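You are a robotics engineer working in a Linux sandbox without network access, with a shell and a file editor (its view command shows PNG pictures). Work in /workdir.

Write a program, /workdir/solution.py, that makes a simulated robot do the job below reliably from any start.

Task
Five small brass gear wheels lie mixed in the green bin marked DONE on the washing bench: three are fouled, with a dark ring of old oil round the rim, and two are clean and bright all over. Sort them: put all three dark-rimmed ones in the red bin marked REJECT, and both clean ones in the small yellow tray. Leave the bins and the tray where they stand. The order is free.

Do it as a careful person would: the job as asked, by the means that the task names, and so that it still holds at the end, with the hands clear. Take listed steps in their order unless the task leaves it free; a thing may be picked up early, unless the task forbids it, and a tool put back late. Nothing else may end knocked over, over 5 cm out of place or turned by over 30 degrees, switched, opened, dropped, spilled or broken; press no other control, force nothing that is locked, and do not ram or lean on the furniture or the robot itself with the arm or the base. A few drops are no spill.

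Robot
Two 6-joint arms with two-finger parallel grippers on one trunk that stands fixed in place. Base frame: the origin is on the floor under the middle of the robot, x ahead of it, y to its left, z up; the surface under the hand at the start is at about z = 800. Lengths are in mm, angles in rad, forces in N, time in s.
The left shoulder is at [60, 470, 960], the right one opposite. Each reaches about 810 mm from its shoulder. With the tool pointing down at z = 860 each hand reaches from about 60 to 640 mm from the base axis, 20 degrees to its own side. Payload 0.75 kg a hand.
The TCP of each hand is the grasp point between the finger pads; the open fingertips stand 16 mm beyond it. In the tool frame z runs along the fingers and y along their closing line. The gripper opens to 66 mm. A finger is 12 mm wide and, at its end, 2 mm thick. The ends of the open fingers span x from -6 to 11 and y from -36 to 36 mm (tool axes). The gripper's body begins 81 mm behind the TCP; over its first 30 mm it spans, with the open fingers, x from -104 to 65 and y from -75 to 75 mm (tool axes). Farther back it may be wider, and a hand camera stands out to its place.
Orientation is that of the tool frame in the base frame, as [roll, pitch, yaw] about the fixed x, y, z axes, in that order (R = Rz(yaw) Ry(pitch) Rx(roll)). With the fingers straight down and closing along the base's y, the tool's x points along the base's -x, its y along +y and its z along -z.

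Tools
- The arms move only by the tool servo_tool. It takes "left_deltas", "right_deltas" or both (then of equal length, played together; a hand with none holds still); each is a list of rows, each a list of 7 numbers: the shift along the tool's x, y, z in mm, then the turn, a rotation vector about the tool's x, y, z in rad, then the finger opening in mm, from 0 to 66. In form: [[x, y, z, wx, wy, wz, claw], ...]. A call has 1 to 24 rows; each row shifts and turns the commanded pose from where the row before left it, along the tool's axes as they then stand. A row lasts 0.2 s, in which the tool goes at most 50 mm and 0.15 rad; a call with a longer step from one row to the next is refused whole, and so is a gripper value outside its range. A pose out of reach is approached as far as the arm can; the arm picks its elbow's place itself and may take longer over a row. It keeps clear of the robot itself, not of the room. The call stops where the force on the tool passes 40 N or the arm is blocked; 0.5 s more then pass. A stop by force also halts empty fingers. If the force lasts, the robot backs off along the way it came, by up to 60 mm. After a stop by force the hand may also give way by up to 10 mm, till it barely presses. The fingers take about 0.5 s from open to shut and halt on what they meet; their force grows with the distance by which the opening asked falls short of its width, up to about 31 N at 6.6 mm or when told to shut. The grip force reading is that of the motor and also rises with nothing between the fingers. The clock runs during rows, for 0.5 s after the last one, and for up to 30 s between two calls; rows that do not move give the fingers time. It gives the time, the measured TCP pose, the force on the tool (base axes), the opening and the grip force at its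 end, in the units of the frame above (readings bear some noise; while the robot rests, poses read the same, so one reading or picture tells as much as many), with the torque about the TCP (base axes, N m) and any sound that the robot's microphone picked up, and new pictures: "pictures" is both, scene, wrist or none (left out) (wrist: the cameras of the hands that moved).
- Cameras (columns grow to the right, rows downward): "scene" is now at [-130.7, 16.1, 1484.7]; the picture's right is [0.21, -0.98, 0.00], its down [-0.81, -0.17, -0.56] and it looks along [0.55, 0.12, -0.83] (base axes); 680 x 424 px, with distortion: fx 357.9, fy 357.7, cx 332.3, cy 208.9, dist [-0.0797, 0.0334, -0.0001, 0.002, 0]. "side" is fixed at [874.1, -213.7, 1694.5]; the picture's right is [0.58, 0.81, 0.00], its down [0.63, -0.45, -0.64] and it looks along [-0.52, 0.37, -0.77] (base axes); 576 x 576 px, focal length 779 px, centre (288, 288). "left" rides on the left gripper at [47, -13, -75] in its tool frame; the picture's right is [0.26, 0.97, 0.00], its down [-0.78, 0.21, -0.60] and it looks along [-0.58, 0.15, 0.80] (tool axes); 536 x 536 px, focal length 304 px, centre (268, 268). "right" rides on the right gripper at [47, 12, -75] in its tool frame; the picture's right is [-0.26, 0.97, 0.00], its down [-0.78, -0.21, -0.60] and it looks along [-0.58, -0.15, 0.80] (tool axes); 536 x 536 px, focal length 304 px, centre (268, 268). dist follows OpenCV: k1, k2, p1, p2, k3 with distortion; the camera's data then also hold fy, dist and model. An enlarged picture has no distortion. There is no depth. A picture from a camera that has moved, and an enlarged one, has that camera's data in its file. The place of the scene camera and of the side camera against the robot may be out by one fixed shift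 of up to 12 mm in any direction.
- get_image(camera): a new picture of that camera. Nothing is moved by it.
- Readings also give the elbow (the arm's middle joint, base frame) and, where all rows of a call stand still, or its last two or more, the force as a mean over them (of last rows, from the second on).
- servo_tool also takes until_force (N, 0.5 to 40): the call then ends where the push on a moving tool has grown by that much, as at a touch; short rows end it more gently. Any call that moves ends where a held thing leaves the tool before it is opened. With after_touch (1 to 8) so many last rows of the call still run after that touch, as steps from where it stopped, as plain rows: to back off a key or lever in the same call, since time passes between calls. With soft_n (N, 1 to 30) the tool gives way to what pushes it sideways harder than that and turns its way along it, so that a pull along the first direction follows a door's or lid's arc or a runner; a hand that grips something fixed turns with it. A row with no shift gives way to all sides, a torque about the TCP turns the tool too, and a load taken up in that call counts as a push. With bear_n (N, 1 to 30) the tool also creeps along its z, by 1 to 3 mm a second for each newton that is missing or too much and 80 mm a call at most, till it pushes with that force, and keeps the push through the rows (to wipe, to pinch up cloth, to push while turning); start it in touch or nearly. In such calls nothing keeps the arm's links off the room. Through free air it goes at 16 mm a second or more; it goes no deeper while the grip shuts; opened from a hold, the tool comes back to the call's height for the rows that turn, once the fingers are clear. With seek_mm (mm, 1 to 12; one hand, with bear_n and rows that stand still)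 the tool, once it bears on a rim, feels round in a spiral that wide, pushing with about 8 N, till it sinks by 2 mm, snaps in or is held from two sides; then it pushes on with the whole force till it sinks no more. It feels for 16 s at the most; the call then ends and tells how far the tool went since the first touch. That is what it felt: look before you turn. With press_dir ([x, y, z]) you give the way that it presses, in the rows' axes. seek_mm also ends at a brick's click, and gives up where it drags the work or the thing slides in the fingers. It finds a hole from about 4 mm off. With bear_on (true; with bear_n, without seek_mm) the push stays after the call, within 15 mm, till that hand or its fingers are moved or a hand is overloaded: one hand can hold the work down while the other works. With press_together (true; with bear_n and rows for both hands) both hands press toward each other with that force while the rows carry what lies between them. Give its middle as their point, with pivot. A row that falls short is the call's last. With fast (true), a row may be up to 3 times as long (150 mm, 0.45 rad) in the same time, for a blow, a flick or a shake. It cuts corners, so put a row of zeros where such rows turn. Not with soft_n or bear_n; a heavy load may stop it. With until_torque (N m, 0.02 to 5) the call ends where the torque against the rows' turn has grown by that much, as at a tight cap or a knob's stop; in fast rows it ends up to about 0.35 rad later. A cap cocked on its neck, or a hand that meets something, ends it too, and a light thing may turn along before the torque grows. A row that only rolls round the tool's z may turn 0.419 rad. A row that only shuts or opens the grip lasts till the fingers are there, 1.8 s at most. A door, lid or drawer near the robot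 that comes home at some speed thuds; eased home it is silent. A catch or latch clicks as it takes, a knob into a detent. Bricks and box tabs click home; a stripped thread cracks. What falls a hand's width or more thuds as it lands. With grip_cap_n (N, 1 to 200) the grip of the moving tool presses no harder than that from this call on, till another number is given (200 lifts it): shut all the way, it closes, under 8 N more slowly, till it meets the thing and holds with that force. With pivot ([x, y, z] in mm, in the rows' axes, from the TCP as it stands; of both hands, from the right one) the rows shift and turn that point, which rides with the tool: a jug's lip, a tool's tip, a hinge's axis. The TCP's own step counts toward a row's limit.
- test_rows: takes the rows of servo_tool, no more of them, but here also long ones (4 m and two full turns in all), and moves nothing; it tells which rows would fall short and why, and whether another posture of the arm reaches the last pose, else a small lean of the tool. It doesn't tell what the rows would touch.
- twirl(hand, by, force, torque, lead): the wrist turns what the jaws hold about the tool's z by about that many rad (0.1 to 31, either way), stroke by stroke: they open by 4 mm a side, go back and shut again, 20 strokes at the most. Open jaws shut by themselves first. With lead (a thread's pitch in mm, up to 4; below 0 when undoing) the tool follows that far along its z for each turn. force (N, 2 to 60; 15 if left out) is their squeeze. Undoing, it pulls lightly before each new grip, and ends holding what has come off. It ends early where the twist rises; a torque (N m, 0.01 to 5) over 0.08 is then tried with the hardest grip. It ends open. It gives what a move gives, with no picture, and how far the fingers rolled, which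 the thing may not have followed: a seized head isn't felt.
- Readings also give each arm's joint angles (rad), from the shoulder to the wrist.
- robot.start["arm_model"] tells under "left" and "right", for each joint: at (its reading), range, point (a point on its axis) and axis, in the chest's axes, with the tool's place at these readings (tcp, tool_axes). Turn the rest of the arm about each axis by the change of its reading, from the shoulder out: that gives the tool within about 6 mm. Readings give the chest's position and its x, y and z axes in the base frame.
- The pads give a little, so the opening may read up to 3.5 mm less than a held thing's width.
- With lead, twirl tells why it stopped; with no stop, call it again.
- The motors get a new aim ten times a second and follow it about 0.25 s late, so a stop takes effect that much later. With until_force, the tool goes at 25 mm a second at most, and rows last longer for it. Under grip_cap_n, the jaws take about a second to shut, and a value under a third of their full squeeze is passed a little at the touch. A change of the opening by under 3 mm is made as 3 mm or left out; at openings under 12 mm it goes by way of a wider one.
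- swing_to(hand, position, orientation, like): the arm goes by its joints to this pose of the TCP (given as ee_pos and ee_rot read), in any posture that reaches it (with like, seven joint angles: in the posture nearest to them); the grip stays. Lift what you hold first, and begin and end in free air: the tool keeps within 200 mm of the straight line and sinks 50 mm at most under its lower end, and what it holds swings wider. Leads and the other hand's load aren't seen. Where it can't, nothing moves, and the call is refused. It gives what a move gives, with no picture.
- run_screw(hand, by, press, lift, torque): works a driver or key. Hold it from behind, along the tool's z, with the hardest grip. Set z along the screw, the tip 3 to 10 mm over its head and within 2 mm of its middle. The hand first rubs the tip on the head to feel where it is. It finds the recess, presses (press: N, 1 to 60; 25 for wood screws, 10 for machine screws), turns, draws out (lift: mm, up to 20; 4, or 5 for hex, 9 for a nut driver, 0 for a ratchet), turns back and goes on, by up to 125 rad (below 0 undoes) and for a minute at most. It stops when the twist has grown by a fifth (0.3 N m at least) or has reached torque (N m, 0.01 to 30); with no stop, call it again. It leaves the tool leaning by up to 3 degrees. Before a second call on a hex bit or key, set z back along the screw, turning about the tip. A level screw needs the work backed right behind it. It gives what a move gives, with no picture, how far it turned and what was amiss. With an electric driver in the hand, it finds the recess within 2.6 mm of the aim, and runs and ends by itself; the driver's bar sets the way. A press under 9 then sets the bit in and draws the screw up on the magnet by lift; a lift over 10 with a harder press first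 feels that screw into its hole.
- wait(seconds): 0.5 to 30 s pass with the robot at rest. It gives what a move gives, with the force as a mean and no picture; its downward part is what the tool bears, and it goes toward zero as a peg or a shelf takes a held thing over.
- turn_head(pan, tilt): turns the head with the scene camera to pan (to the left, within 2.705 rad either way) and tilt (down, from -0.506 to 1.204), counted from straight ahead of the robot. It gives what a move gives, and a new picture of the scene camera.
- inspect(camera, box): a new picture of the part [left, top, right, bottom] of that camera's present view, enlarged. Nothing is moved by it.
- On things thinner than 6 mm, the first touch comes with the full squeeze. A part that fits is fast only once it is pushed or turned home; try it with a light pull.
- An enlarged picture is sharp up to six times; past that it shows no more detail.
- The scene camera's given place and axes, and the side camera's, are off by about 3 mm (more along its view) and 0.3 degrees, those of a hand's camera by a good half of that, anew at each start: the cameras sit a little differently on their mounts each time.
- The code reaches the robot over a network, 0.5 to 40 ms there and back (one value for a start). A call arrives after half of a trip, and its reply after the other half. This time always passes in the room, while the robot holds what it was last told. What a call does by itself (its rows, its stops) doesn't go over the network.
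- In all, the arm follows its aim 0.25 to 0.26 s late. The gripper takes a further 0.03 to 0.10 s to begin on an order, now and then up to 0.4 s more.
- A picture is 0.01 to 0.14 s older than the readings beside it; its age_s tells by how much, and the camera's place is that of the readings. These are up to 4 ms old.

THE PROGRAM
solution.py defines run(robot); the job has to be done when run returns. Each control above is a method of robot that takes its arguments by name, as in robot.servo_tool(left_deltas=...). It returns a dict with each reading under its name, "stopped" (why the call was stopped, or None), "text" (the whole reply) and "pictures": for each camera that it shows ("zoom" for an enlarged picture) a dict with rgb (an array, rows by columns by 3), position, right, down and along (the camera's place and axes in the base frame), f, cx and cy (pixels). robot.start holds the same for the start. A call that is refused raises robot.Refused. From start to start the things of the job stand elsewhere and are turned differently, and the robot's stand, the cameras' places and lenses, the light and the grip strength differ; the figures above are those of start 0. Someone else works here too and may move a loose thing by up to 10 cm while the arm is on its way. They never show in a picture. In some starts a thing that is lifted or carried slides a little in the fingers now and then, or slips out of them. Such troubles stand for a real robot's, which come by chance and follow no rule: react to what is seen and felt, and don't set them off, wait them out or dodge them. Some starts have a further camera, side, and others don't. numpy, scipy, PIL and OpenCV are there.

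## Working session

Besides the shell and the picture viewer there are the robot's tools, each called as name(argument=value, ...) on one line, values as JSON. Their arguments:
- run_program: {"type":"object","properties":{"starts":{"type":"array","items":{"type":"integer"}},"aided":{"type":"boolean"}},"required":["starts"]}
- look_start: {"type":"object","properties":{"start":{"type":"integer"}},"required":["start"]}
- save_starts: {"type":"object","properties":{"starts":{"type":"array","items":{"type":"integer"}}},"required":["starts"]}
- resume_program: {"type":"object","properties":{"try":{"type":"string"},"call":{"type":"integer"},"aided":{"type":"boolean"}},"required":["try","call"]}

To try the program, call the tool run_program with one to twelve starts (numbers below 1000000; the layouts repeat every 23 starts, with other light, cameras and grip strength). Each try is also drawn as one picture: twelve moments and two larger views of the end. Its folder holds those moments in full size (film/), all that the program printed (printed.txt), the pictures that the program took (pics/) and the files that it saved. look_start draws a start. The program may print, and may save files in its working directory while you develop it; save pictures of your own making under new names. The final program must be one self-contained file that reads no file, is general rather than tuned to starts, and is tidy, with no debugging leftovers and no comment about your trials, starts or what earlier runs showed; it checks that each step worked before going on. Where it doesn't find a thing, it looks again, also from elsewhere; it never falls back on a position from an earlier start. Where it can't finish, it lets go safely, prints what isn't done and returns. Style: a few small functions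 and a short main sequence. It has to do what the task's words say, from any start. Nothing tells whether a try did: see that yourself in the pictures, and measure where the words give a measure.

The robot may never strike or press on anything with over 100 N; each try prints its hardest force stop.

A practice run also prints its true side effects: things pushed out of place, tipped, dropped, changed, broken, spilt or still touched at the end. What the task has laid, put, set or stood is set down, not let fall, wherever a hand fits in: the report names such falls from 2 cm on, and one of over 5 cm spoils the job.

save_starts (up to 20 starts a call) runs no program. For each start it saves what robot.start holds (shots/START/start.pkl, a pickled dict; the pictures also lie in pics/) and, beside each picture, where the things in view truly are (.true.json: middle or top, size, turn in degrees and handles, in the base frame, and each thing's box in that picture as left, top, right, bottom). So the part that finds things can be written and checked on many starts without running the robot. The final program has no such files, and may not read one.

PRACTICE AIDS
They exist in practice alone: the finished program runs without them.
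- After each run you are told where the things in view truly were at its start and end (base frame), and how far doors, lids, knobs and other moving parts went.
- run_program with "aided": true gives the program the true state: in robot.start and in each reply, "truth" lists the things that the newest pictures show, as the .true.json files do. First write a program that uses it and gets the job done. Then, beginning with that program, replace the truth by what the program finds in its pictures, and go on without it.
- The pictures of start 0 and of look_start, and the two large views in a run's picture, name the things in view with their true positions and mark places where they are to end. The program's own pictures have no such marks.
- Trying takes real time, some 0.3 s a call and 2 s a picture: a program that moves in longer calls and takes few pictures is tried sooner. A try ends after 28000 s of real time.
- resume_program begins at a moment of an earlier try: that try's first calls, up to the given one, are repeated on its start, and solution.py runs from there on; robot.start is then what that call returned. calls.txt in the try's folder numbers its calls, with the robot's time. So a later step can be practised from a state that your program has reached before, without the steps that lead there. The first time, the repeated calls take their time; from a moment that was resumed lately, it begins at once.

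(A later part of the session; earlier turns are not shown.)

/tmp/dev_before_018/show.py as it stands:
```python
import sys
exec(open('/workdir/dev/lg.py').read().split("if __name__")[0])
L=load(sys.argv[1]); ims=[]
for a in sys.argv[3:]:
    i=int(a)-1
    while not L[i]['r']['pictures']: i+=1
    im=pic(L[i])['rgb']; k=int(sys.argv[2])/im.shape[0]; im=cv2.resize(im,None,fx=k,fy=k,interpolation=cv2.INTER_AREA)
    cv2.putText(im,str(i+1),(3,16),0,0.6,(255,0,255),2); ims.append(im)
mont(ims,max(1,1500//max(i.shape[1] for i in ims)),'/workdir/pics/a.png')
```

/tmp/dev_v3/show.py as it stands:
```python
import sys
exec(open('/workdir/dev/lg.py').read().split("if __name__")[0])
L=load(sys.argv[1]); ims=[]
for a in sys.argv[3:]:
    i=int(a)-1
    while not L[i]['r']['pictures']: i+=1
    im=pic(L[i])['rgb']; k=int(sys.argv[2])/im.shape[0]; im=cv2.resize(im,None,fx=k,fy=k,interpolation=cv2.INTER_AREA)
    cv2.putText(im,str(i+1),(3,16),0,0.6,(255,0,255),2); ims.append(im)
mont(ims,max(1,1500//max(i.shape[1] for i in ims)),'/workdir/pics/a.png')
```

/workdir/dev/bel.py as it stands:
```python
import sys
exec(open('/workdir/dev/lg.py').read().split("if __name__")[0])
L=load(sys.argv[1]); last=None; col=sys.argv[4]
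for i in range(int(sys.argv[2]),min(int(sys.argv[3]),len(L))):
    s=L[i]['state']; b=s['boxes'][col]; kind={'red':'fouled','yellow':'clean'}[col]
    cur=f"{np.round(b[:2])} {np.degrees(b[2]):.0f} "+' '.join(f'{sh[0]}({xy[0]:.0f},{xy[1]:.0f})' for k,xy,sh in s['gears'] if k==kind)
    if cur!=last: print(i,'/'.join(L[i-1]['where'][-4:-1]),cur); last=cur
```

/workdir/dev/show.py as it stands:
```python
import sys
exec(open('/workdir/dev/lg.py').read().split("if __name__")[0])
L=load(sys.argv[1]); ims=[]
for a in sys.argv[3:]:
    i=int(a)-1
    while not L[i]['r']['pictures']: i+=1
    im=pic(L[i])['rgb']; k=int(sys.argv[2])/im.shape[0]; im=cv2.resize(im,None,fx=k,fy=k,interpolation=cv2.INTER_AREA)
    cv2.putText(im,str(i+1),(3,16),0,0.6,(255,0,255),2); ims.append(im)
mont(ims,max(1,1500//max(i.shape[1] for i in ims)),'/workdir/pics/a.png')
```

run_program(starts=[224,225,226,227,228,229,230,231,232,233,234,240])

```text
start 224: the program ran to its end; ended at 223 s after 152 calls; force stops 0; side effects: none; picture: runs/034_start224/film.png
truly, at the start (base frame, mm): oily pinion middle [455.0, -218.0, 812.0], turned 90.0 degrees; inspection reject bin top [431.0, 55.0, 804.0], turned -164.0 degrees; oily pinion middle [405.0, -188.0, 812.0], turned 90.0 degrees; oily pinion middle [505.0, -248.0, 812.0], turned 90.0 degrees; brass pinion middle [405.0, -248.0, 812.0], turned 90.0 degrees; first kit tray top [516.0, -458.0, 803.0], turned 113.0 degrees; brass pinion middle [505.0, -188.0, 812.0], turned 90.0 degrees; parts bin middle [431.0, 55.0, 835.0], turned -164.0 degrees; drying cabinet door middle [628.0, -361.0, 1000.0], turned to 0.0 degrees (shut 0.0, open 110.0); kit tray middle [516.0, -458.0, 820.0], turned 111.0 degrees; parts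 bin middle [455.0, -218.0, 845.0], turned -90.0 degrees; drying heat dial middle [636.0, -605.0, 1025.0], turned to 0.0 degrees (shut 0.0, open 120.0); ultrasonic cleaner power switch middle [686.0, 30.0, 957.0], turned to 0.0 degrees (shut 0.0, open 90.0); drying cabinet power switch middle [636.0, -715.0, 1025.0], turned to 0.0 degrees (shut 0.0, open 90.0); wash button middle [692.0, 145.0, 962.0], slid to -0.0 (shut 0.0, open 4.0); washing bench first drawer middle [498.0, 70.0, 676.0], slid to 0.0 (shut 0.0, open 331.0)
truly, at the end (base frame, mm): oily pinion middle [386.0, 41.0, 812.0], turned 111.0 degrees; inspection reject bin top [408.0, 44.0, 804.0], turned -159.0 degrees; oily pinion middle [422.0, -16.0, 812.0], turned 90.0 degrees; oily pinion middle [400.0, 88.0, 812.0], turned -139.0 degrees; brass pinion middle [480.0, -466.0, 811.0], turned 53.0 degrees; first kit tray top [514.0, -457.0, 803.0], turned 114.0 degrees; brass pinion middle [511.0, -440.0, 811.0], turned 84.0 degrees; kit tray middle [514.0, -457.0, 820.0], turned 113.0 degrees; drying heat dial middle [636.0, -605.0, 1025.0], turned to 0.0 degrees (shut 0.0, open 120.0); drying cabinet power switch middle [636.0, -715.0, 1025.0], turned to 0.0 degrees (shut 0.0, open 90.0); side panel middle [505.0, 840.0, 815.0], turned -90.0 degrees
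truly, parts that move: drying cabinet door turns from 0 (shut) to 110 (open) degrees: 0 at the start, 0 to 0 on the way, 0 at the end; drying heat dial turns from 0 (shut) to 120 (open) degrees: 0 at the start, 0 to 0 on the way, 0 at the end; ultrasonic cleaner power switch turns from 0 (shut) to 90 (open) degrees: 0 at the start, 0 to 0 on the way, 0 at the end; drying cabinet power switch turns from 0 (shut) to 90 (open) degrees: 0 at the start, 0 to 0 on the way, 0 at the end; wash button slides from 0 (shut) to 4 (open) mm: -0 at the start, -0 to -0 on the way, -0 at the end; washing bench first drawer slides from 0 (shut) to 331 (open) mm: 0 at the start, 0 to 0 on the way, 0 at the end; wash time dial turns from 0 (shut) to 60 (open) degrees: 0 at the start, 0 to 0 on the way, 0 at the end; washing bench second drawer slides from 0 (shut) to 331 (open) mm: 0 at the start, 0 to 0 on the way, 0 at the end
6 right clean [ 399. -244.] -> yellow 
28 right fouled [ 401. -192.] -> red 
53 right fouled [ 445. -230.] -> red 
77 right clean [ 500. -205.] -> yellow 
Trouble: the clean gear isn't seen where it was set down.
105 right fouled [ 500. -253.] -> red 
Done: 3 of 3 fouled gears are in the red box.
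Done: 2 of 2 clean gears are in the yellow box.

start 225: the program ran to its end; ended at 317 s after 190 calls; force stops 0; side effects: none; picture: runs/034_start225/film.png
truly, at the start (base frame, mm): oily pinion middle [505.0, -102.0, 812.0], turned 90.0 degrees; inspection reject bin top [430.0, 150.0, 804.0], turned -180.0 degrees; oily pinion middle [455.0, -72.0, 812.0], turned 90.0 degrees; oily pinion middle [555.0, -132.0, 812.0], turned 90.0 degrees; brass pinion middle [455.0, -132.0, 812.0], turned 90.0 degrees; first kit tray top [516.0, -381.0, 803.0], turned 146.0 degrees; brass pinion middle [555.0, -72.0, 812.0], turned 90.0 degrees; parts bin middle [430.0, 150.0, 835.0], turned -180.0 degrees; drying cabinet door middle [678.0, -311.0, 1000.0], turned to 0.0 degrees (shut 0.0, open 110.0); parts bin middle [505.0, -102.0, 845.0], turned -90.0 degrees; kit tray middle [516.0, -381.0, 820.0], turned 144.0 degrees
truly, at the end (base frame, mm): oily pinion middle [419.0, 203.0, 812.0], turned 34.0 degrees; inspection reject bin top [430.0, 150.0, 804.0], turned -180.0 degrees; oily pinion middle [434.0, 153.0, 812.0], turned 82.0 degrees; oily pinion middle [426.0, 102.0, 812.0], turned 66.0 degrees; brass pinion middle [503.0, -395.0, 811.0], turned 58.0 degrees; first kit tray top [516.0, -381.0, 803.0], turned 146.0 degrees; brass pinion middle [531.0, -356.0, 811.0], turned 81.0 degrees; kit tray middle [516.0, -381.0, 820.0], turned 144.0 degrees; sponge middle [480.0, -880.0, 816.0]
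truly, parts that move: drying cabinet door turns from 0 (shut) to 110 (open) degrees: 0 at the start, 0 to 0 on the way, 0 at the end; ultrasonic cleaner power switch turns from 0 (shut) to 90 (open) degrees: 0 at the start, 0 to 0 on the way, 0 at the end; washing bench first drawer slides from 0 (shut) to 331 (open) mm: 0 at the start, 0 to 0 on the way, 0 at the end; wash time dial turns from 0 (shut) to 60 (open) degrees: 0 at the start, 0 to 0 on the way, 0 at the end; wash button slides from 0 (shut) to 4 (open) mm: -0 at the start, -0 to -0 on the way, -0 at the end; drying heat dial turns from 0 (shut) to 120 (open) degrees: 0 at the start, 0 to 0 on the way, 0 at the end; drying cabinet power switch turns from 0 (shut) to 90 (open) degrees: 0 at the start, 0 to 0 on the way, 0 at the end; washing bench second drawer slides from 0 (shut) to 331 (open) mm: 0 at the start, 0 to 0 on the way, 0 at the end
6 right clean [ 456. -138.] -> yellow 
28 right clean [554. -62.] -> yellow 
52 right fouled [454. -67.] -> green [436. -72.]
71 left fouled [438. -70.] -> red 
93 right fouled [507. -95.] -> green [436. -72.]
115 left fouled [437. -72.] -> red 
139 right fouled [ 557. -125.] -> green [436. -72.]
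162 left fouled [437. -71.] -> red 
Done: 3 of 3 fouled gears are in the red box.
Done: 2 of 2 clean gears are in the yellow box.

start 226: the program ran to its end; ended at 174 s after 120 calls; force stops 0; side effects: none; picture: runs/034_start226/film.png
truly, at the start (base frame, mm): oily pinion middle [405.0, -201.0, 812.0], turned 90.0 degrees; inspection reject bin top [396.0, 15.0, 804.0], turned 99.0 degrees; oily pinion middle [355.0, -171.0, 812.0], turned 90.0 degrees; oily pinion middle [455.0, -231.0, 812.0], turned 90.0 degrees; brass pinion middle [355.0, -231.0, 812.0], turned 90.0 degrees; first kit tray top [472.0, -487.0, 803.0], turned -166.0 degrees; brass pinion middle [455.0, -171.0, 812.0], turned 90.0 degrees; parts bin middle [396.0, 15.0, 835.0], turned 99.0 degrees; drying heat dial middle [586.0, -555.0, 1025.0], turned to 0.0 degrees (shut 0.0, open 120.0); drying cabinet door middle [578.0, -311.0, 1000.0], turned to 0.0 degrees (shut 0.0, open 110.0); drying cabinet power switch middle [586.0, -665.0, 1025.0], turned to 0.0 degrees (shut 0.0, open 90.0); parts bin middle [405.0, -201.0, 845.0], turned -90.0 degrees; kit tray middle [472.0, -487.0, 820.0], turned -167.0 degrees; ultrasonic cleaner power switch middle [636.0, 80.0, 957.0], turned to 0.0 degrees (shut 0.0, open 90.0); wash time dial middle [636.0, 140.0, 882.0], turned to 0.0 degrees (shut 0.0, open 60.0); wash button middle [642.0, 195.0, 962.0], slid to -0.0 (shut 0.0, open 4.0)
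truly, at the end (base frame, mm): oily pinion middle [433.0, 19.0, 812.0], turned 115.0 degrees; inspection reject bin top [395.0, 14.0, 804.0], turned 99.0 degrees; oily pinion middle [378.0, 3.0, 812.0], turned 69.0 degrees; oily pinion middle [339.0, 6.0, 812.0], turned 165.0 degrees; brass pinion middle [450.0, -484.0, 811.0], turned -11.0 degrees; first kit tray top [472.0, -487.0, 803.0], turned -166.0 degrees; brass pinion middle [498.0, -471.0, 811.0], turned 74.0 degrees; drying heat dial middle [586.0, -555.0, 1025.0], turned to 0.0 degrees (shut 0.0, open 120.0); kit tray middle [472.0, -487.0, 820.0], turned -167.0 degrees; drying cabinet power switch middle [586.0, -665.0, 1025.0], turned to 0.0 degrees (shut 0.0, open 90.0); sponge middle [380.0, -880.0, 816.0]; side panel middle [455.0, 890.0, 815.0], turned -90.0 degrees
truly, parts that move: drying heat dial turns from 0 (shut) to 120 (open) degrees: 0 at the start, 0 to 0 on the way, 0 at the end; drying cabinet door turns from 0 (shut) to 110 (open) degrees: 0 at the start, 0 to 0 on the way, 0 at the end; drying cabinet power switch turns from 0 (shut) to 90 (open) degrees: 0 at the start, 0 to 0 on the way, 0 at the end; ultrasonic cleaner power switch turns from 0 (shut) to 90 (open) degrees: 0 at the start, 0 to 0 on the way, 0 at the end; wash time dial turns from 0 (shut) to 60 (open) degrees: 0 at the start, 0 to 0 on the way, 0 at the end; wash button slides from 0 (shut) to 4 (open) mm: -0 at the start, -0 to -0 on the way, -0 at the end; washing bench first drawer slides from 0 (shut) to 331 (open) mm: 0 at the start, 0 to 0 on the way, 0 at the end; washing bench second drawer slides from 0 (shut) to 331 (open) mm: 0 at the start, 0 to 0 on the way, 0 at the end
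6 right fouled [ 359. -185.] -> red 
30 right fouled [ 405. -207.] -> red 
51 right fouled [ 458. -240.] -> red 
73 right clean [ 357. -232.] -> yellow 
91 right clean [ 459. -179.] -> yellow 
Done: 3 of 3 fouled gears are in the red box.
Done: 2 of 2 clean gears are in the yellow box.

start 227: the program ran to its end; ended at 295 s after 180 calls; force stops 0; side effects: none; picture: runs/034_start227/film.png
truly, at the start (base frame, mm): oily pinion middle [455.0, 62.0, 812.0], turned 90.0 degrees; inspection reject bin top [470.0, 293.0, 804.0], turned 72.0 degrees; oily pinion middle [405.0, 92.0, 812.0], turned 90.0 degrees; oily pinion middle [505.0, 32.0, 812.0], turned 90.0 degrees; brass pinion middle [405.0, 32.0, 812.0], turned 90.0 degrees; first kit tray top [420.0, -158.0, 803.0], turned -180.0 degrees; brass pinion middle [505.0, 92.0, 812.0], turned 90.0 degrees; parts bin middle [470.0, 293.0, 835.0], turned 72.0 degrees; kit tray middle [420.0, -158.0, 820.0], turned 179.0 degrees; parts bin middle [455.0, 62.0, 845.0], turned -90.0 degrees; wash button middle [692.0, 195.0, 962.0], slid to -0.0 (shut 0.0, open 4.0); ultrasonic cleaner power switch middle [686.0, 80.0, 957.0], turned to 0.0 degrees (shut 0.0, open 90.0); wash time dial middle [686.0, 140.0, 882.0], turned to 0.0 degrees (shut 0.0, open 60.0); washing bench first drawer middle [498.0, 120.0, 676.0], slid to 0.0 (shut 0.0, open 331.0); cleaner lid middle [737.0, 390.0, 953.0], turned to -0.0 degrees (shut 0.0, open 100.0); drying cabinet door middle [628.0, -311.0, 1000.0], turned to 0.0 degrees (shut 0.0, open 110.0)
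truly, at the end (base frame, mm): oily pinion middle [465.0, 285.0, 812.0], turned 159.0 degrees; inspection reject bin top [468.0, 294.0, 804.0], turned 72.0 degrees; oily pinion middle [474.0, 326.0, 812.0], turned 167.0 degrees; oily pinion middle [424.0, 307.0, 812.0], turned 133.0 degrees; brass pinion middle [425.0, -176.0, 811.0], turned 97.0 degrees; first kit tray top [417.0, -164.0, 803.0], turned 180.0 degrees; brass pinion middle [405.0, -136.0, 811.0], turned 136.0 degrees; drying heat dial middle [637.0, -555.0, 1025.0], turned to 0.0 degrees (shut 0.0, open 120.0); drying cabinet power switch middle [636.0, -665.0, 1025.0], turned to 0.0 degrees (shut 0.0, open 90.0); sponge middle [430.0, -880.0, 816.0]
truly, parts that move: wash button slides from 0 (shut) to 4 (open) mm: -0 at the start, -0 to -0 on the way, -0 at the end; ultrasonic cleaner power switch turns from 0 (shut) to 90 (open) degrees: 0 at the start, 0 to 0 on the way, 0 at the end; wash time dial turns from 0 (shut) to 60 (open) degrees: 0 at the start, 0 to 0 on the way, 0 at the end; washing bench first drawer slides from 0 (shut) to 331 (open) mm: 0 at the start, 0 to 0 on the way, 0 at the end; cleaner lid turns from 0 (shut) to 100 (open) degrees: -0 at the start, -0 to -0 on the way, -0 at the end; drying cabinet door turns from 0 (shut) to 110 (open) degrees: 0 at the start, 0 to 0 on the way, 0 at the end; drying heat dial turns from 0 (shut) to 120 (open) degrees: 0 at the start, 0 to 0 on the way, 0 at the end; drying cabinet power switch turns from 0 (shut) to 90 (open) degrees: 0 at the start, 0 to 0 on the way, 0 at the end
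6 left fouled [447.  64.] -> red 
27 left fouled [406.  94.] -> red 
Trouble: the left hand missed the gear.
43 left fouled [503.  30.] -> red 
67 right clean [403.  30.] -> yellow 
90 left fouled [350.  44.] -> red 
   slide left 91 ring 0
   slid to [378.  36.]
105 left fouled [378.  36.] -> red 
128 left clean [506.  92.] -> green [380.  36.]
151 right clean [383.  35.] -> yellow 
Done: 3 of 3 fouled gears are in the red box.
Done: 2 of 2 clean gears are in the yellow box.

start 228: the program ran to its end; ended at 327 s after 193 calls; force stops 0; side effects: none; picture: runs/034_start228/film.png
truly, at the start (base frame, mm): oily pinion middle [405.0, -88.0, 812.0], turned 90.0 degrees; inspection reject bin top [373.0, 165.0, 804.0], turned -85.0 degrees; oily pinion middle [355.0, -58.0, 812.0], turned 90.0 degrees; oily pinion middle [455.0, -118.0, 812.0], turned 90.0 degrees; brass pinion middle [355.0, -118.0, 812.0], turned 90.0 degrees; first kit tray top [446.0, -269.0, 803.0], turned -103.0 degrees; brass pinion middle [455.0, -58.0, 812.0], turned 90.0 degrees; parts bin middle [373.0, 165.0, 835.0], turned -85.0 degrees; parts bin middle [405.0, -88.0, 845.0], turned -90.0 degrees; drying cabinet door middle [578.0, -261.0, 1000.0], turned to 0.0 degrees (shut 0.0, open 110.0); kit tray middle [446.0, -269.0, 820.0], turned -105.0 degrees; ultrasonic cleaner power switch middle [636.0, 130.0, 957.0], turned to 0.0 degrees (shut 0.0, open 90.0); wash time dial middle [636.0, 190.0, 882.0], turned to 0.0 degrees (shut 0.0, open 60.0); wash button middle [642.0, 245.0, 962.0], slid to -0.0 (shut 0.0, open 4.0); drying heat dial middle [586.0, -505.0, 1025.0], turned to 0.0 degrees (shut 0.0, open 120.0); washing bench first drawer middle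 [448.0, 170.0, 676.0], slid to 0.0 (shut 0.0, open 331.0)
truly, at the end (base frame, mm): oily pinion middle [326.0, 167.0, 812.0], turned 141.0 degrees; inspection reject bin top [373.0, 165.0, 804.0], turned -86.0 degrees; oily pinion middle [368.0, 165.0, 812.0], turned 96.0 degrees; oily pinion middle [418.0, 171.0, 812.0], turned 136.0 degrees; brass pinion middle [456.0, -248.0, 811.0], turned -38.0 degrees; first kit tray top [444.0, -271.0, 803.0], turned -102.0 degrees; brass pinion middle [433.0, -282.0, 811.0], turned 102.0 degrees; drying cabinet power switch middle [586.0, -615.0, 1025.0], turned to 0.0 degrees (shut 0.0, open 90.0); sponge middle [380.0, -830.0, 816.0]; drying heat dial middle [586.0, -505.0, 1025.0], turned to 0.0 degrees (shut 0.0, open 120.0); washing bench second drawer middle [448.0, -670.0, 676.0], slid to 0.0 (shut 0.0, open 331.0)
truly, parts that move: drying cabinet door turns from 0 (shut) to 110 (open) degrees: 0 at the start, 0 to 0 on the way, 0 at the end; ultrasonic cleaner power switch turns from 0 (shut) to 90 (open) degrees: 0 at the start, 0 to 0 on the way, 0 at the end; wash time dial turns from 0 (shut) to 60 (open) degrees: 0 at the start, 0 to 0 on the way, 0 at the end; wash button slides from 0 (shut) to 4 (open) mm: -0 at the start, -0 to -0 on the way, -0 at the end; drying heat dial turns from 0 (shut) to 120 (open) degrees: 0 at the start, 0 to 0 on the way, 0 at the end; washing bench first drawer slides from 0 (shut) to 331 (open) mm: 0 at the start, 0 to 0 on the way, 0 at the end; drying cabinet power switch turns from 0 (shut) to 90 (open) degrees: 0 at the start, 0 to 0 on the way, 0 at the end; washing bench second drawer slides from 0 (shut) to 331 (open) mm: 0 at the start, 0 to 0 on the way, 0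 at the end
6 right clean [ 363. -120.] -> yellow 
Trouble: the clean gear has moved.
23 right clean [449. -48.] -> yellow 
47 left fouled [352. -52.] -> red 
68 left fouled [405. -86.] -> red 
90 right fouled [ 454. -112.] -> green [342. -48.]
121 left fouled [343. -49.] -> red 
145 right clean [ 302. -106.] -> yellow 
   slide right 146 teeth 0
   slid to [321. -90.]
162 right clean [321. -90.] -> yellow 
Done: 3 of 3 fouled gears are in the red box.
Done: 2 of 2 clean gears are in the yellow box.

start 229: the program ran to its end; ended at 335 s after 188 calls; force stops 0; side effects: none; picture: runs/034_start229/film.png
truly, at the start (base frame, mm): oily pinion middle [455.0, 129.0, 812.0], turned 90.0 degrees; inspection reject bin top [400.0, 361.0, 804.0], turned -87.0 degrees; oily pinion middle [405.0, 159.0, 812.0], turned 90.0 degrees; oily pinion middle [505.0, 99.0, 812.0], turned 90.0 degrees; brass pinion middle [405.0, 99.0, 812.0], turned 90.0 degrees; first kit tray top [557.0, -57.0, 803.0], turned 113.0 degrees; brass pinion middle [505.0, 159.0, 812.0], turned 90.0 degrees; parts bin middle [455.0, 129.0, 845.0], turned -90.0 degrees; parts bin middle [400.0, 361.0, 835.0], turned -87.0 degrees; kit tray middle [557.0, -57.0, 820.0], turned 112.0 degrees; ultrasonic cleaner power switch middle [686.0, 80.0, 957.0], turned to 0.0 degrees (shut 0.0, open 90.0); wash button middle [692.0, 195.0, 962.0], slid to -0.0 (shut 0.0, open 4.0)
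truly, at the end (base frame, mm): oily pinion middle [454.0, 365.0, 812.0], turned 92.0 degrees; inspection reject bin top [399.0, 362.0, 804.0], turned -87.0 degrees; oily pinion middle [380.0, 360.0, 812.0], turned 102.0 degrees; oily pinion middle [340.0, 397.0, 812.0], turned -105.0 degrees; brass pinion middle [520.0, -66.0, 811.0], turned -117.0 degrees; first kit tray top [553.0, -59.0, 803.0], turned 113.0 degrees; brass pinion middle [562.0, -78.0, 811.0], turned 127.0 degrees; parts bin middle [399.0, 362.0, 835.0], turned -87.0 degrees; drying heat dial middle [636.0, -555.0, 1025.0], turned to 0.0 degrees (shut 0.0, open 120.0); drying cabinet power switch middle [636.0, -665.0, 1025.0], turned to 0.0 degrees (shut 0.0, open 90.0); sponge middle [430.0, -880.0, 816.0]
truly, parts that move: ultrasonic cleaner power switch turns from 0 (shut) to 90 (open) degrees: 0 at the start, 0 to 0 on the way, 0 at the end; wash button slides from 0 (shut) to 4 (open) mm: -0 at the start, -0 to -0 on the way, -0 at the end; drying heat dial turns from 0 (shut) to 120 (open) degrees: 0 at the start, 0 to 0 on the way, 0 at the end; drying cabinet power switch turns from 0 (shut) to 90 (open) degrees: 0 at the start, 0 to 0 on the way, 0 at the end; wash time dial turns from 0 (shut) to 60 (open) degrees: 0 at the start, 0 to 0 on the way, 0 at the end; washing bench first drawer slides from 0 (shut) to 331 (open) mm: 0 at the start, 0 to 0 on the way, 0 at the end; cleaner lid turns from 0 (shut) to 100 (open) degrees: -0 at the start, -0 to -0 on the way, -0 at the end; drying cabinet door turns from 0 (shut) to 110 (open) degrees: 0 at the start, 0 to 0 on the way, 0 at the end
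6 left fouled [466. 134.] -> red 
27 left fouled [405. 166.] -> red 
   STOP call 35 stopped in row 8 (left hand): the held thing left the tool; the commanded pose is now the measured one
Trouble: the gear slipped out of the left hand.
41 left fouled [401. 170.] -> red 
63 left fouled [507. 107.] -> red 
86 left clean [405. 108.] -> green [382. -72.]
109 right clean [383. -72.] -> yellow 
134 left clean [503. 167.] -> green [382. -72.]
158 right clean [383. -74.] -> yellow 
Done: 3 of 3 fouled gears are in the red box.
Done: 2 of 2 clean gears are in the yellow box.

start 230: the program ran to its end; ended at 322 s after 205 calls; force stops 0; side effects: none; picture: runs/034_start230/film.png
truly, at the start (base frame, mm): oily pinion middle [455.0, 131.0, 812.0], turned 90.0 degrees; inspection reject bin top [452.0, 396.0, 804.0], turned 132.0 degrees; oily pinion middle [405.0, 161.0, 812.0], turned 90.0 degrees; oily pinion middle [505.0, 101.0, 812.0], turned 90.0 degrees; brass pinion middle [405.0, 101.0, 812.0], turned 90.0 degrees; first kit tray top [411.0, -170.0, 803.0], turned -11.0 degrees; brass pinion middle [505.0, 161.0, 812.0], turned 90.0 degrees; kit tray middle [411.0, -170.0, 820.0], turned -13.0 degrees; parts bin middle [455.0, 131.0, 845.0], turned -90.0 degrees; parts bin middle [452.0, 396.0, 835.0], turned 132.0 degrees; ultrasonic cleaner power switch middle [686.0, 80.0, 957.0], turned to 0.0 degrees (shut 0.0, open 90.0); wash button middle [692.0, 195.0, 962.0], slid to -0.0 (shut 0.0, open 4.0)
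truly, at the end (base frame, mm): oily pinion middle [431.0, 316.0, 812.0], turned 72.0 degrees; inspection reject bin top [452.0, 396.0, 804.0], turned 132.0 degrees; oily pinion middle [448.0, 390.0, 812.0], turned 126.0 degrees; oily pinion middle [465.0, 442.0, 812.0], turned 108.0 degrees; brass pinion middle [412.0, -155.0, 811.0], turned 100.0 degrees; first kit tray top [411.0, -170.0, 803.0], turned -11.0 degrees; brass pinion middle [411.0, -188.0, 819.0], turned 2.0 degrees; parts bin middle [452.0, 396.0, 835.0], turned 132.0 degrees; drying heat dial middle [636.0, -555.0, 1025.0], turned to 0.0 degrees (shut 0.0, open 120.0); drying cabinet power switch middle [636.0, -665.0, 1025.0], turned to 0.0 degrees (shut 0.0, open 90.0); sponge middle [430.0, -880.0, 816.0]
truly, parts that move: ultrasonic cleaner power switch turns from 0 (shut) to 90 (open) degrees: 0 at the start, 0 to 0 on the way, 0 at the end; wash button slides from 0 (shut) to 4 (open) mm: -0 at the start, -0 to -0 on the way, -0 at the end; drying heat dial turns from 0 (shut) to 120 (open) degrees: 0 at the start, 0 to 0 on the way, 0 at the end; drying cabinet power switch turns from 0 (shut) to 90 (open) degrees: 0 at the start, 0 to 0 on the way, 0 at the end; wash time dial turns from 0 (shut) to 60 (open) degrees: 0 at the start, 0 to 0 on the way, 0 at the end; washing bench first drawer slides from 0 (shut) to 331 (open) mm: 0 at the start, 0 to 0 on the way, 0 at the end; cleaner lid turns from 0 (shut) to 100 (open) degrees: -0 at the start, -0 to -0 on the way, -0 at the end; drying cabinet door turns from 0 (shut) to 110 (open) degrees: 0 at the start, 0 to 0 on the way, 0 at the end
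6 left fouled [459. 132.] -> red 
   STOP call 19 stopped in row 9 (left hand): the held thing left the tool; the commanded pose is now the measured one
Trouble: the gear slipped out of the left hand.
30 left fouled [403. 159.] -> red 
51 left fouled [502.  92.] -> red 
75 left clean [399.  92.] -> green [377. -48.]
96 right clean [379. -48.] -> yellow 
   STOP call 107 stopped in row 8 (right hand): the held thing left the tool; the commanded pose is now the measured one
Trouble: the gear slipped out of the right hand.
113 right clean [367. -78.] -> yellow 
136 left clean [505. 157.] -> green [378. -48.]
168 right clean [380. -48.] -> yellow 
Done: 3 of 3 fouled gears are in the red box.
Done: 2 of 2 clean gears are in the yellow box.

start 231: the program ran to its end; ended at 256 s after 157 calls; force stops 0; side effects: none; picture: runs/034_start231/film.png
truly, at the start (base frame, mm): oily pinion middle [455.0, -88.0, 812.0], turned 90.0 degrees; inspection reject bin top [373.0, 166.0, 804.0], turned -14.0 degrees; oily pinion middle [405.0, -58.0, 812.0], turned 90.0 degrees; oily pinion middle [505.0, -118.0, 812.0], turned 90.0 degrees; brass pinion middle [405.0, -118.0, 812.0], turned 90.0 degrees; first kit tray top [504.0, -319.0, 803.0], turned 106.0 degrees; brass pinion middle [505.0, -58.0, 812.0], turned 90.0 degrees; parts bin middle [373.0, 166.0, 835.0], turned -14.0 degrees; drying cabinet door middle [628.0, -311.0, 1000.0], turned to 0.0 degrees (shut 0.0, open 110.0); parts bin middle [455.0, -88.0, 845.0], turned -90.0 degrees; kit tray middle [504.0, -319.0, 820.0], turned 105.0 degrees; ultrasonic cleaner power switch middle [686.0, 80.0, 957.0], turned to 0.0 degrees (shut 0.0, open 90.0); washing bench first drawer middle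 [498.0, 120.0, 676.0], slid to 0.0 (shut 0.0, open 331.0); wash button middle [692.0, 195.0, 962.0], slid to -0.0 (shut 0.0, open 4.0); wash time dial middle [686.0, 140.0, 882.0], turned to 0.0 degrees (shut 0.0, open 60.0)
truly, at the end (base frame, mm): oily pinion middle [378.0, 157.0, 812.0], turned 37.0 degrees; inspection reject bin top [372.0, 164.0, 804.0], turned -14.0 degrees; oily pinion middle [361.0, 113.0, 812.0], turned 36.0 degrees; oily pinion middle [380.0, 218.0, 812.0], turned -142.0 degrees; brass pinion middle [493.0, -306.0, 811.0], turned 129.0 degrees; first kit tray top [504.0, -319.0, 803.0], turned 106.0 degrees; brass pinion middle [514.0, -342.0, 811.0], turned -25.0 degrees; drying heat dial middle [636.0, -555.0, 1025.0], turned to 0.0 degrees (shut 0.0, open 120.0); drying cabinet power switch middle [636.0, -665.0, 1025.0], turned to 0.0 degrees (shut 0.0, open 90.0); sponge middle [430.0, -880.0, 816.0]
truly, parts that move: drying cabinet door turns from 0 (shut) to 110 (open) degrees: 0 at the start, 0 to 0 on the way, 0 at the end; ultrasonic cleaner power switch turns from 0 (shut) to 90 (open) degrees: 0 at the start, 0 to 0 on the way, 0 at the end; washing bench first drawer slides from 0 (shut) to 331 (open) mm: 0 at the start, 0 to 0 on the way, 0 at the end; wash button slides from 0 (shut) to 4 (open) mm: -0 at the start, -0 to -0 on the way, -0 at the end; wash time dial turns from 0 (shut) to 60 (open) degrees: 0 at the start, 0 to 0 on the way, 0 at the end; drying cabinet power switch turns from 0 (shut) to 90 (open) degrees: 0 at the start, 0 to 0 on the way, 0 at the end; drying heat dial turns from 0 (shut) to 120 (open) degrees: 0 at the start, 0 to 0 on the way, 0 at the end; washing bench second drawer slides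 from 0 (shut) to 331 (open) mm: 0 at the start, 0 to 0 on the way, 0 at the end
6 right clean [ 408. -117.] -> yellow 
26 right fouled [403. -61.] -> red 
50 right clean [505. -59.] -> yellow 
72 right fouled [455. -93.] -> red 
95 right fouled [ 505. -121.] -> green [383. -48.]
117 left fouled [386. -45.] -> red 
Done: 3 of 3 fouled gears are in the red box.
Done: 2 of 2 clean gears are in the yellow box.

start 232: the program ran to its end; ended at 290 s after 171 calls; force stops 0; side effects: none; picture: runs/034_start232/film.png
truly, at the start (base frame, mm): oily pinion middle [505.0, 138.0, 812.0], turned 90.0 degrees; inspection reject bin top [453.0, 355.0, 804.0], turned -111.0 degrees; oily pinion middle [455.0, 168.0, 812.0], turned 90.0 degrees; oily pinion middle [555.0, 108.0, 812.0], turned 90.0 degrees; brass pinion middle [455.0, 108.0, 812.0], turned 90.0 degrees; first kit tray top [581.0, -70.0, 803.0], turned -113.0 degrees; brass pinion middle [555.0, 168.0, 812.0], turned 90.0 degrees; parts bin middle [505.0, 138.0, 845.0], turned -90.0 degrees; parts bin middle [453.0, 355.0, 835.0], turned -111.0 degrees; kit tray middle [581.0, -70.0, 820.0], turned -114.0 degrees
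truly, at the end (base frame, mm): oily pinion middle [405.0, 375.0, 812.0], turned 70.0 degrees; inspection reject bin top [453.0, 355.0, 804.0], turned -111.0 degrees; oily pinion middle [457.0, 354.0, 812.0], turned 94.0 degrees; oily pinion middle [503.0, 334.0, 812.0], turned 128.0 degrees; brass pinion middle [571.0, -81.0, 811.0], turned 157.0 degrees; first kit tray top [575.0, -70.0, 803.0], turned -111.0 degrees; brass pinion middle [595.0, -46.0, 811.0], turned 35.0 degrees; parts bin middle [453.0, 355.0, 835.0], turned -111.0 degrees; sponge middle [480.0, -880.0, 816.0]
truly, parts that move: wash button slides from 0 (shut) to 4 (open) mm: -0 at the start, -0 to -0 on the way, -0 at the end; ultrasonic cleaner power switch turns from 0 (shut) to 90 (open) degrees: 0 at the start, 0 to 0 on the way, 0 at the end; wash time dial turns from 0 (shut) to 60 (open) degrees: 0 at the start, 0 to 0 on the way, 0 at the end; washing bench first drawer slides from 0 (shut) to 331 (open) mm: 0 at the start, 0 to 0 on the way, 0 at the end; cleaner lid turns from 0 (shut) to 100 (open) degrees: -0 at the start, -0 to -0 on the way, -0 at the end; drying cabinet door turns from 0 (shut) to 110 (open) degrees: 0 at the start, 0 to 0 on the way, 0 at the end
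6 left fouled [511. 151.] -> red 
29 left fouled [454. 168.] -> red 
47 left fouled [554. 105.] -> red 
70 left clean [453. 105.] -> green [419. -36.]
88 right clean [421. -36.] -> yellow 
111 left clean [556. 168.] -> green [419. -36.]
143 right clean [420. -37.] -> yellow 
Done: 3 of 3 fouled gears are in the red box.
Done: 2 of 2 clean gears are in the yellow box.

start 233: the program ran to its end; ended at 324 s after 210 calls; force stops 0; side effects: none; picture: runs/034_start233/film.png
truly, at the start (base frame, mm): oily pinion middle [505.0, 141.0, 812.0], turned 90.0 degrees; inspection reject bin top [506.0, 451.0, 804.0], turned 75.0 degrees; oily pinion middle [455.0, 171.0, 812.0], turned 90.0 degrees; oily pinion middle [555.0, 111.0, 812.0], turned 90.0 degrees; brass pinion middle [455.0, 111.0, 812.0], turned 90.0 degrees; first kit tray top [446.0, -131.0, 803.0], turned 155.0 degrees; brass pinion middle [555.0, 171.0, 812.0], turned 90.0 degrees; kit tray middle [446.0, -131.0, 820.0], turned 154.0 degrees; parts bin middle [505.0, 141.0, 845.0], turned -90.0 degrees; parts bin middle [506.0, 451.0, 835.0], turned 75.0 degrees
truly, at the end (base frame, mm): oily pinion middle [499.0, 457.0, 812.0], turned 145.0 degrees; inspection reject bin top [504.0, 452.0, 804.0], turned 75.0 degrees; oily pinion middle [543.0, 418.0, 812.0], turned -71.0 degrees; oily pinion middle [449.0, 460.0, 812.0], turned 134.0 degrees; brass pinion middle [455.0, -115.0, 811.0], turned 64.0 degrees; first kit tray top [446.0, -131.0, 803.0], turned 155.0 degrees; brass pinion middle [440.0, -147.0, 811.0], turned -35.0 degrees; parts bin middle [504.0, 452.0, 835.0], turned 75.0 degrees; sponge middle [480.0, -880.0, 816.0]
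truly, parts that move: wash button slides from 0 (shut) to 4 (open) mm: -0 at the start, -0 to -0 on the way, -0 at the end; ultrasonic cleaner power switch turns from 0 (shut) to 90 (open) degrees: 0 at the start, 0 to 0 on the way, 0 at the end; wash time dial turns from 0 (shut) to 60 (open) degrees: 0 at the start, 0 to 0 on the way, 0 at the end; washing bench first drawer slides from 0 (shut) to 331 (open) mm: 0 at the start, 0 to 0 on the way, 0 at the end; cleaner lid turns from 0 (shut) to 100 (open) degrees: -0 at the start, -0 to -0 on the way, -0 at the end; drying cabinet door turns from 0 (shut) to 110 (open) degrees: 0 at the start, 0 to 0 on the way, 0 at the end
6 left fouled [454. 175.] -> red 
Trouble: the fouled gear has moved.
17 left fouled [491. 143.] -> red 
37 left fouled [549. 115.] -> red 
61 left fouled [432. 204.] -> red 
   slide left 61 ring 0
   slid to [418. 199.]
76 left fouled [418. 199.] -> red 
109 left clean [454. 112.] -> green [397. -12.]
130 right clean [398.  -9.] -> yellow 
158 left clean [555. 176.] -> green [397. -36.]
183 right clean [399. -32.] -> yellow 
Done: 3 of 3 fouled gears are in the red box.
Done: 2 of 2 clean gears are in the yellow box.

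start 234: the program ran to its end; ended at 205 s after 138 calls; force stops 0; side effects: none; picture: runs/034_start234/film.png
truly, at the start (base frame, mm): oily pinion middle [455.0, -163.0, 812.0], turned 90.0 degrees; inspection reject bin top [406.0, 41.0, 804.0], turned 92.0 degrees; oily pinion middle [405.0, -133.0, 812.0], turned 90.0 degrees; oily pinion middle [505.0, -193.0, 812.0], turned 90.0 degrees; brass pinion middle [405.0, -193.0, 812.0], turned 90.0 degrees; first kit tray top [436.0, -356.0, 803.0], turned 101.0 degrees; brass pinion middle [505.0, -133.0, 812.0], turned 90.0 degrees; parts bin middle [406.0, 41.0, 835.0], turned 92.0 degrees; kit tray middle [436.0, -356.0, 820.0], turned 100.0 degrees; drying cabinet door middle [628.0, -261.0, 1000.0], turned to 0.0 degrees (shut 0.0, open 110.0); parts bin middle [455.0, -163.0, 845.0], turned -90.0 degrees; drying heat dial middle [636.0, -505.0, 1025.0], turned to 0.0 degrees (shut 0.0, open 120.0); ultrasonic cleaner power switch middle [686.0, 130.0, 957.0], turned to 0.0 degrees (shut 0.0, open 90.0)
truly, at the end (base frame, mm): oily pinion middle [329.0, 46.0, 812.0], turned -22.0 degrees; inspection reject bin top [401.0, 37.0, 804.0], turned 92.0 degrees; oily pinion middle [385.0, 43.0, 812.0], turned 56.0 degrees; oily pinion middle [439.0, 57.0, 812.0], turned 173.0 degrees; brass pinion middle [431.0, -375.0, 811.0], turned 120.0 degrees; first kit tray top [436.0, -356.0, 803.0], turned 101.0 degrees; brass pinion middle [425.0, -329.0, 811.0], turned 130.0 degrees; sponge middle [430.0, -830.0, 816.0]; kit tray middle [436.0, -356.0, 820.0], turned 100.0 degrees; drying cabinet power switch middle [636.0, -615.0, 1025.0], turned to 0.0 degrees (shut 0.0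, open 90.0); drying heat dial middle [636.0, -505.0, 1025.0], turned to 0.0 degrees (shut 0.0, open 120.0)
truly, parts that move: drying cabinet door turns from 0 (shut) to 110 (open) degrees: 0 at the start, 0 to 0 on the way, 0 at the end; drying heat dial turns from 0 (shut) to 120 (open) degrees: 0 at the start, 0 to 0 on the way, 0 at the end; ultrasonic cleaner power switch turns from 0 (shut) to 90 (open) degrees: 0 at the start, 0 to 0 on the way, 0 at the end; drying cabinet power switch turns from 0 (shut) to 90 (open) degrees: 0 at the start, 0 to 0 on the way, 0 at the end; washing bench first drawer slides from 0 (shut) to 331 (open) mm: 0 at the start, 0 to 0 on the way, 0 at the end; washing bench second drawer slides from 0 (shut) to 331 (open) mm: 0 at the start, 0 to 0 on the way, 0 at the end; wash time dial turns from 0 (shut) to 60 (open) degrees: 0 at the start, 0 to 0 on the way, 0 at the end; wash button slides from 0 (shut) to 4 (open) mm: -0 at the start, -0 to -0 on the way, -0 at the end
6 right clean [ 412. -192.] -> yellow 
29 right fouled [ 406. -128.] -> red 
54 right clean [ 501. -133.] -> yellow 
77 right fouled [ 449. -163.] -> red 
101 right fouled [ 499. -192.] -> red 
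Done: 3 of 3 fouled gears are in the red box.
Done: 2 of 2 clean gears are in the yellow box.

start 240: the program ran to its end; ended at 306 s after 186 calls; force stops 1, the hardest at 40 N; side effects: none; picture: runs/034_start240/film.png
truly, at the start (base frame, mm): oily pinion middle [505.0, 11.0, 812.0], turned 90.0 degrees; inspection reject bin top [435.0, 243.0, 804.0], turned 83.0 degrees; oily pinion middle [455.0, 41.0, 812.0], turned 90.0 degrees; oily pinion middle [555.0, -19.0, 812.0], turned 90.0 degrees; brass pinion middle [455.0, -19.0, 812.0], turned 90.0 degrees; first kit tray top [475.0, -227.0, 803.0], turned 44.0 degrees; brass pinion middle [555.0, 41.0, 812.0], turned 90.0 degrees; parts bin middle [435.0, 243.0, 835.0], turned 83.0 degrees; parts bin middle [505.0, 11.0, 845.0], turned -90.0 degrees; kit tray middle [475.0, -227.0, 820.0], turned 43.0 degrees
truly, at the end (base frame, mm): oily pinion middle [480.0, 240.0, 812.0], turned 76.0 degrees; inspection reject bin top [435.0, 243.0, 804.0], turned 83.0 degrees; oily pinion middle [428.0, 241.0, 812.0], turned 92.0 degrees; oily pinion middle [380.0, 255.0, 812.0], turned 132.0 degrees; brass pinion middle [477.0, -247.0, 811.0], turned 51.0 degrees; first kit tray top [474.0, -228.0, 803.0], turned 44.0 degrees; brass pinion middle [452.0, -208.0, 811.0], turned 158.0 degrees
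truly, parts that move: washing bench first drawer slides from 0 (shut) to 331 (open) mm: 0 at the start, 0 to 0 on the way, 0 at the end; ultrasonic cleaner power switch turns from 0 (shut) to 90 (open) degrees: 0 at the start, 0 to 0 on the way, 0 at the end; wash time dial turns from 0 (shut) to 60 (open) degrees: 0 at the start, 0 to 0 on the way, 0 at the end; wash button slides from 0 (shut) to 4 (open) mm: -0 at the start, -0 to -0 on the way, -0 at the end; cleaner lid turns from 0 (shut) to 100 (open) degrees: -0 at the start, -0 to -0 on the way, -0 at the end; drying cabinet door turns from 0 (shut) to 110 (open) degrees: 0 at the start, 0 to 0 on the way, 0 at the end; drying heat dial turns from 0 (shut) to 120 (open) degrees: 0 at the start, 0 to 0 on the way, 0 at the end
6 left fouled [467.  40.] -> red 
   STOP call 18 stopped in row 9 (left hand): the held thing left the tool; the commanded pose is now the measured one
Trouble: the gear slipped out of the left hand.
24 left fouled [443.  45.] -> red 
45 right clean [452. -22.] -> yellow 
67 left fouled [505.   4.] -> red 
91 left fouled [551. -19.] -> red 
   STOP call 97 stopped in row 4 (left hand): the force on the tool passed its limit at 40 N (the readings are from after the stop); the commanded pose is now the mea
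   STOP call 103 stopped in row 7 (left hand): the held thing left the tool; the commanded pose is now the measured one
Trouble: the gear slipped out of the left hand.
109 left fouled [540.   1.] -> red 
140 right clean [545.  55.] -> yellow 
   slide left 140 teeth 50
   slid to [495.  47.]
155 right clean [495.  47.] -> yellow 
Done: 3 of 3 fouled gears are in the red box.
Done: 2 of 2 clean gears are in the yellow box.
```

```bash
cd /workdir; python3 dev/bel.py 034_start224 28 140 red | cut -c1-70 | awk 'NR==1||/put_down|hover/' | head -24; python3 dev/lg.py 034_start224 38 132 | grep "put_down\|hover/travel" | grep -v "inspect\|turn_head\|get_image\|approach" | cut -c1-135 | awk '$1<53 || ($1>62 && $1<77) || $1>113'
```

```text
28 put_down/look/look_at_box [422.  51.] 196 r(448,-226) r(492,-259) r
31 hover/look/look_at_gears [420.  52.] 196 r(443,-224) r(490,-259) r(
42 carry/put_down/hover [421.  50.] 197 r(445,-230) r(491,-261)
43 hover/look/look_at_box [422.  49.] 194 r(445,-230) r(491,-261)
45 put_down/look/look_at_box [428.  33.] 194 r(445,-230) r(491,-261)
49 put_down/lower/move [428.  33.] 194 r(445,-230) r(491,-261) r(441,-
53 put_down/look/look_at_box [422.  39.] 191 r(445,-230) r(491,-261) r
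55 hover/look/look_at_gears [421.  40.] 191 r(445,-229) r(491,-256) r(
66 carry/put_down/hover [413.  44.] 196 r(494,-260) r(419,-10)
67 hover/look/look_at_box [414.  41.] 193 r(494,-260) r(416,-23)
69 put_down/look/look_at_box [415.  47.] 196 r(494,-260) r(420,-17)
73 put_down/lower/move [415.  47.] 196 r(494,-260) r(420,-17) r(406,37
77 put_down/look/look_at_box [411.  42.] 196 r(494,-260) r(417,-24) r(
79 hover/look/look_at_gears [411.  43.] 196 r(493,-255) r(417,-23) r(3
107 hover/look/look_at_gears [413.  46.] 198 r(500,-253) r(422,-15) r(
123 carry/put_down/hover [412.  42.] 198 r(422,-19) r(393,35)
124 hover/look/look_at_box [413.  43.] 195 r(418,-18) r(391,43)
126 carry/put_down/hover [412.  43.] 198 r(419,-18) r(390,42)
127 hover/look/look_at_box [412.  47.] 194 r(415,-14) r(387,50)
130 put_down/look/look_at_box [414.  34.] 192 r(415,-28) r(389,37)
134 put_down/lower/move [414.  34.] 192 r(415,-28) r(389,37) r(422,85)
138 put_down/look/look_at_box [400.  31.] 191 r(400,-30) r(379,35) r(3
40 r hover/travel/rise n9 aim[ 394. -195.  958.] [ -0.   0. 103.] s479 err[ -1.  -3. -18.] F[ -1.  -1. -11.] 11 w35.2
41 r put_down/hover/travel n7 aim[441.   7. 958.] [  7.  12. 105.] s565 err[-16. -33.  -4.] F[-17. -22.  -6.] 28 w35.2
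44 r put_down n7 aim[436.   6. 858.] [  2.   8. 104.] s584 err[ -1. -10.  -4.] F[-21. -26.  -3.] 33 w35.2
46 r put_down/lower n1 aim[442.  -5. 858.] [  2.   8. 104.] s579 err[ -2.  -7. -14.] F[15. 17.  1.] 23 w35.2
47 r put_down/lower n5 aim[444.  -5. 809.] [  2.   8. 104.] s577 err[ 2. -0.  4.] F[4. 6. 7.] 10 w35.2
48 r put_down/lower n1 aim[440. -11. 811.] [  2.   8. 104.] s571 err[4. 3. 2.] F[22. 25.  8.] 34 w34.8
49 r put_down/lower n1 aim[438. -14. 813.] [  2.   8. 104.] s567 err[ 3.  2. -0.] F[21. 24.  6.] 33 w34.8
50 r put_down/set_opening n3 aim[438. -14. 813.] [  2.   8. 104.] s567 err[3. 1. 0.] F[2. 0. 3.] 3 w41.2
51 r put_down/rise n9 aim[438. -14. 958.] [  4.  11. 104.] s565 err[ -9. -24. -21.] F[21. 24.  4.] 32 w41.8
52 r put_down/set_opening n3 aim[438. -14. 958.] [  4.  11. 104.] s565 err[ -9. -24. -21.] F[18. 19.  0.] 26 w66.0
64 r hover/travel/rise n9 aim[ 448. -231.  958.] [ 3. -2.  0.] s491 err[ -8.   1. -19.] F[ -2.  -1. -10.] 11 w35.0
65 r put_down/hover/travel n9 aim[411.  36. 958.] [12. 10. 12.] s565 err[-29. -27.  -5.] F[-14. -23.  -5.] 28 w34.6
68 r put_down n7 aim[405.  33. 858.] [ 8.  7. 13.] s578 err[-7. -8. -4.] F[-17. -26.  -1.] 32 w34.6
70 r put_down/lower n1 aim[410.  44. 858.] [ 8.  7. 13.] s589 err[-4. -7. -4.] F[-19. -31.  -3.] 37 w34.6
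71 r put_down/lower n5 aim[407.  43. 810.] [ 8.  7. 13.] s586 err[ 2. -2.  1.] F[2. 2. 4.] 5 w34.6
72 r put_down/lower n1 aim[404.  41. 815.] [ 8.  7. 13.] s583 err[ 4. -0. -6.] F[19. 30.  6.] 36 w34.4
73 r put_down/lower n1 aim[403.  39. 822.] [ 8.  7. 13.] s582 err[  3.  -2. -13.] F[19. 29.  1.] 34 w34.4
74 r put_down/set_opening n3 aim[403.  39. 822.] [ 8.  7. 13.] s582 err[  2.  -3. -13.] F[18. 28.  3.] 34 w42.4
75 r put_down/rise n8 aim[403.  39. 958.] [10. 10. 13.] s565 err[-22. -24. -23.] F[18. 26.  3.] 32 w42.4
76 r put_down/set_opening n3 aim[403.  39. 958.] [10. 10. 13.] s565 err[-23. -26. -24.] F[14. 21.  2.] 25 w66.0
121 r hover/travel/rise n9 aim[ 491. -270.  958.] [ 15. -17. -54.] s495 err[-36.  38. -20.] F[  0.  -1. -11.] 11 w35.6
122 r put_down/hover/travel n14 aim[441.  50. 958.] [10. 17. 35.] s565 err[-22. -44.  -4.] F[-14. -17.  -4.] 22 w35.6
125 r put_down/hover/travel n10 aim[409.  88. 958.] [-2. 27. 92.] s565 err[  5. -69.  -3.] F[-11. -12.  -3.] 16 w35.6
128 r put_down/hover/travel n4 aim[418. 101. 958.] [ 8. 26. 78.] s549 err[-18. -66. -27.] F[19. 24.  0.] 31 w35.6
129 r put_down n7 aim[418. 101. 858.] [ 8. 26. 78.] s572 err[ -4. -21.  -7.] F[-18. -25.  -1.] 31 w35.6
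131 r put_down/lower n1 aim[422.  96. 858.] [ 8. 26. 78.] s571 err[ -4. -17.  -6.] F[ 8. 12.  4.] 15 w35.6
132 r put_down/lower n5 aim[422.  92. 811.] [ 8. 26. 78.] s578 err[ 3. -2.  4.] F[-4. -5.  6.] 9 w35.4
```

```bash
cd /workdir; python3 dev/lg.py 034_start230 180 200 | grep -v "inspect\|turn_head\|get_image" | cut -c1-135; python3 dev/show.py 034_start230 330 184 187 191 194
```

```text
180 r hover/travel/rise n9 aim[386. -56. 958.] [ -1.   4. 102.] s551 err[ -0.  -9. -20.] F[ -2.  -0. -10.] 10 w33.2
181 r put_down/hover/travel n6 aim[ 403. -205.  958.] [-3. -8. 79.] s520 err[  7.  23. -12.] F[18. 16.  0.] 24 w33.2
184 r put_down n7 aim[ 409. -205.  858.] [ -0. -11.  78.] s479 err[ 3. 10.  9.] F[3. 3. 6.] 7 w33.2
186 r put_down/lower n5 aim[ 407. -206.  809.] [ -0. -11.  78.] s465 err[ 3.  5. 12.] F[ 3.  2. 12.] 12 w32.2
187 r put_down/lower n1 aim[ 407. -208.  803.] [ -0. -11.  78.] s463 err[ 4.  5. 14.] F[ 6.  5. 18.] 19 w32.0
188 r put_down/lower n1 aim[ 406. -208.  800.] [ -0. -11.  78.] s462 err[ 5.  6. 17.] F[ 7.  8. 21.] 23 w32.0
189 r put_down/set_opening n3 aim[ 406. -208.  800.] [ -0. -11.  78.] s462 err[ 5.  6. 17.] F[2. 1. 0.] 2 w42.0
190 r put_down/rise n9 aim[ 406. -208.  958.] [ -0. -11.  78.] s519 err[  0.  23. -15.] F[ -2.  -2. -10.] 10 w42.0
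191 r put_down/set_opening n3 aim[ 406. -208.  958.] [ -0. -11.  78.] s519 err[  0.  23. -15.] F[5. 5. 3.] 7 w66.0
193 r take_turn/park/travel n13 aim[ 230. -600. 1050.] [0. 0. 0.] s369 err[-2.  2. -7.] F[ -7.   7. -11.] 15 w66.0
198 r take_stock/peek/travel n12 aim[ 375. -208.  988.] [ 0.  0. 40.] s474 err[-2. -1.  3.] F[-14. -10.  -7.] 19 w66.0
200 r take_turn/park/travel n12 aim[ 230. -600. 1050.] [0. 0. 0.] s369 err[-1.  2. -8.] F[ -8.   6. -10.] 14 w66.0
```

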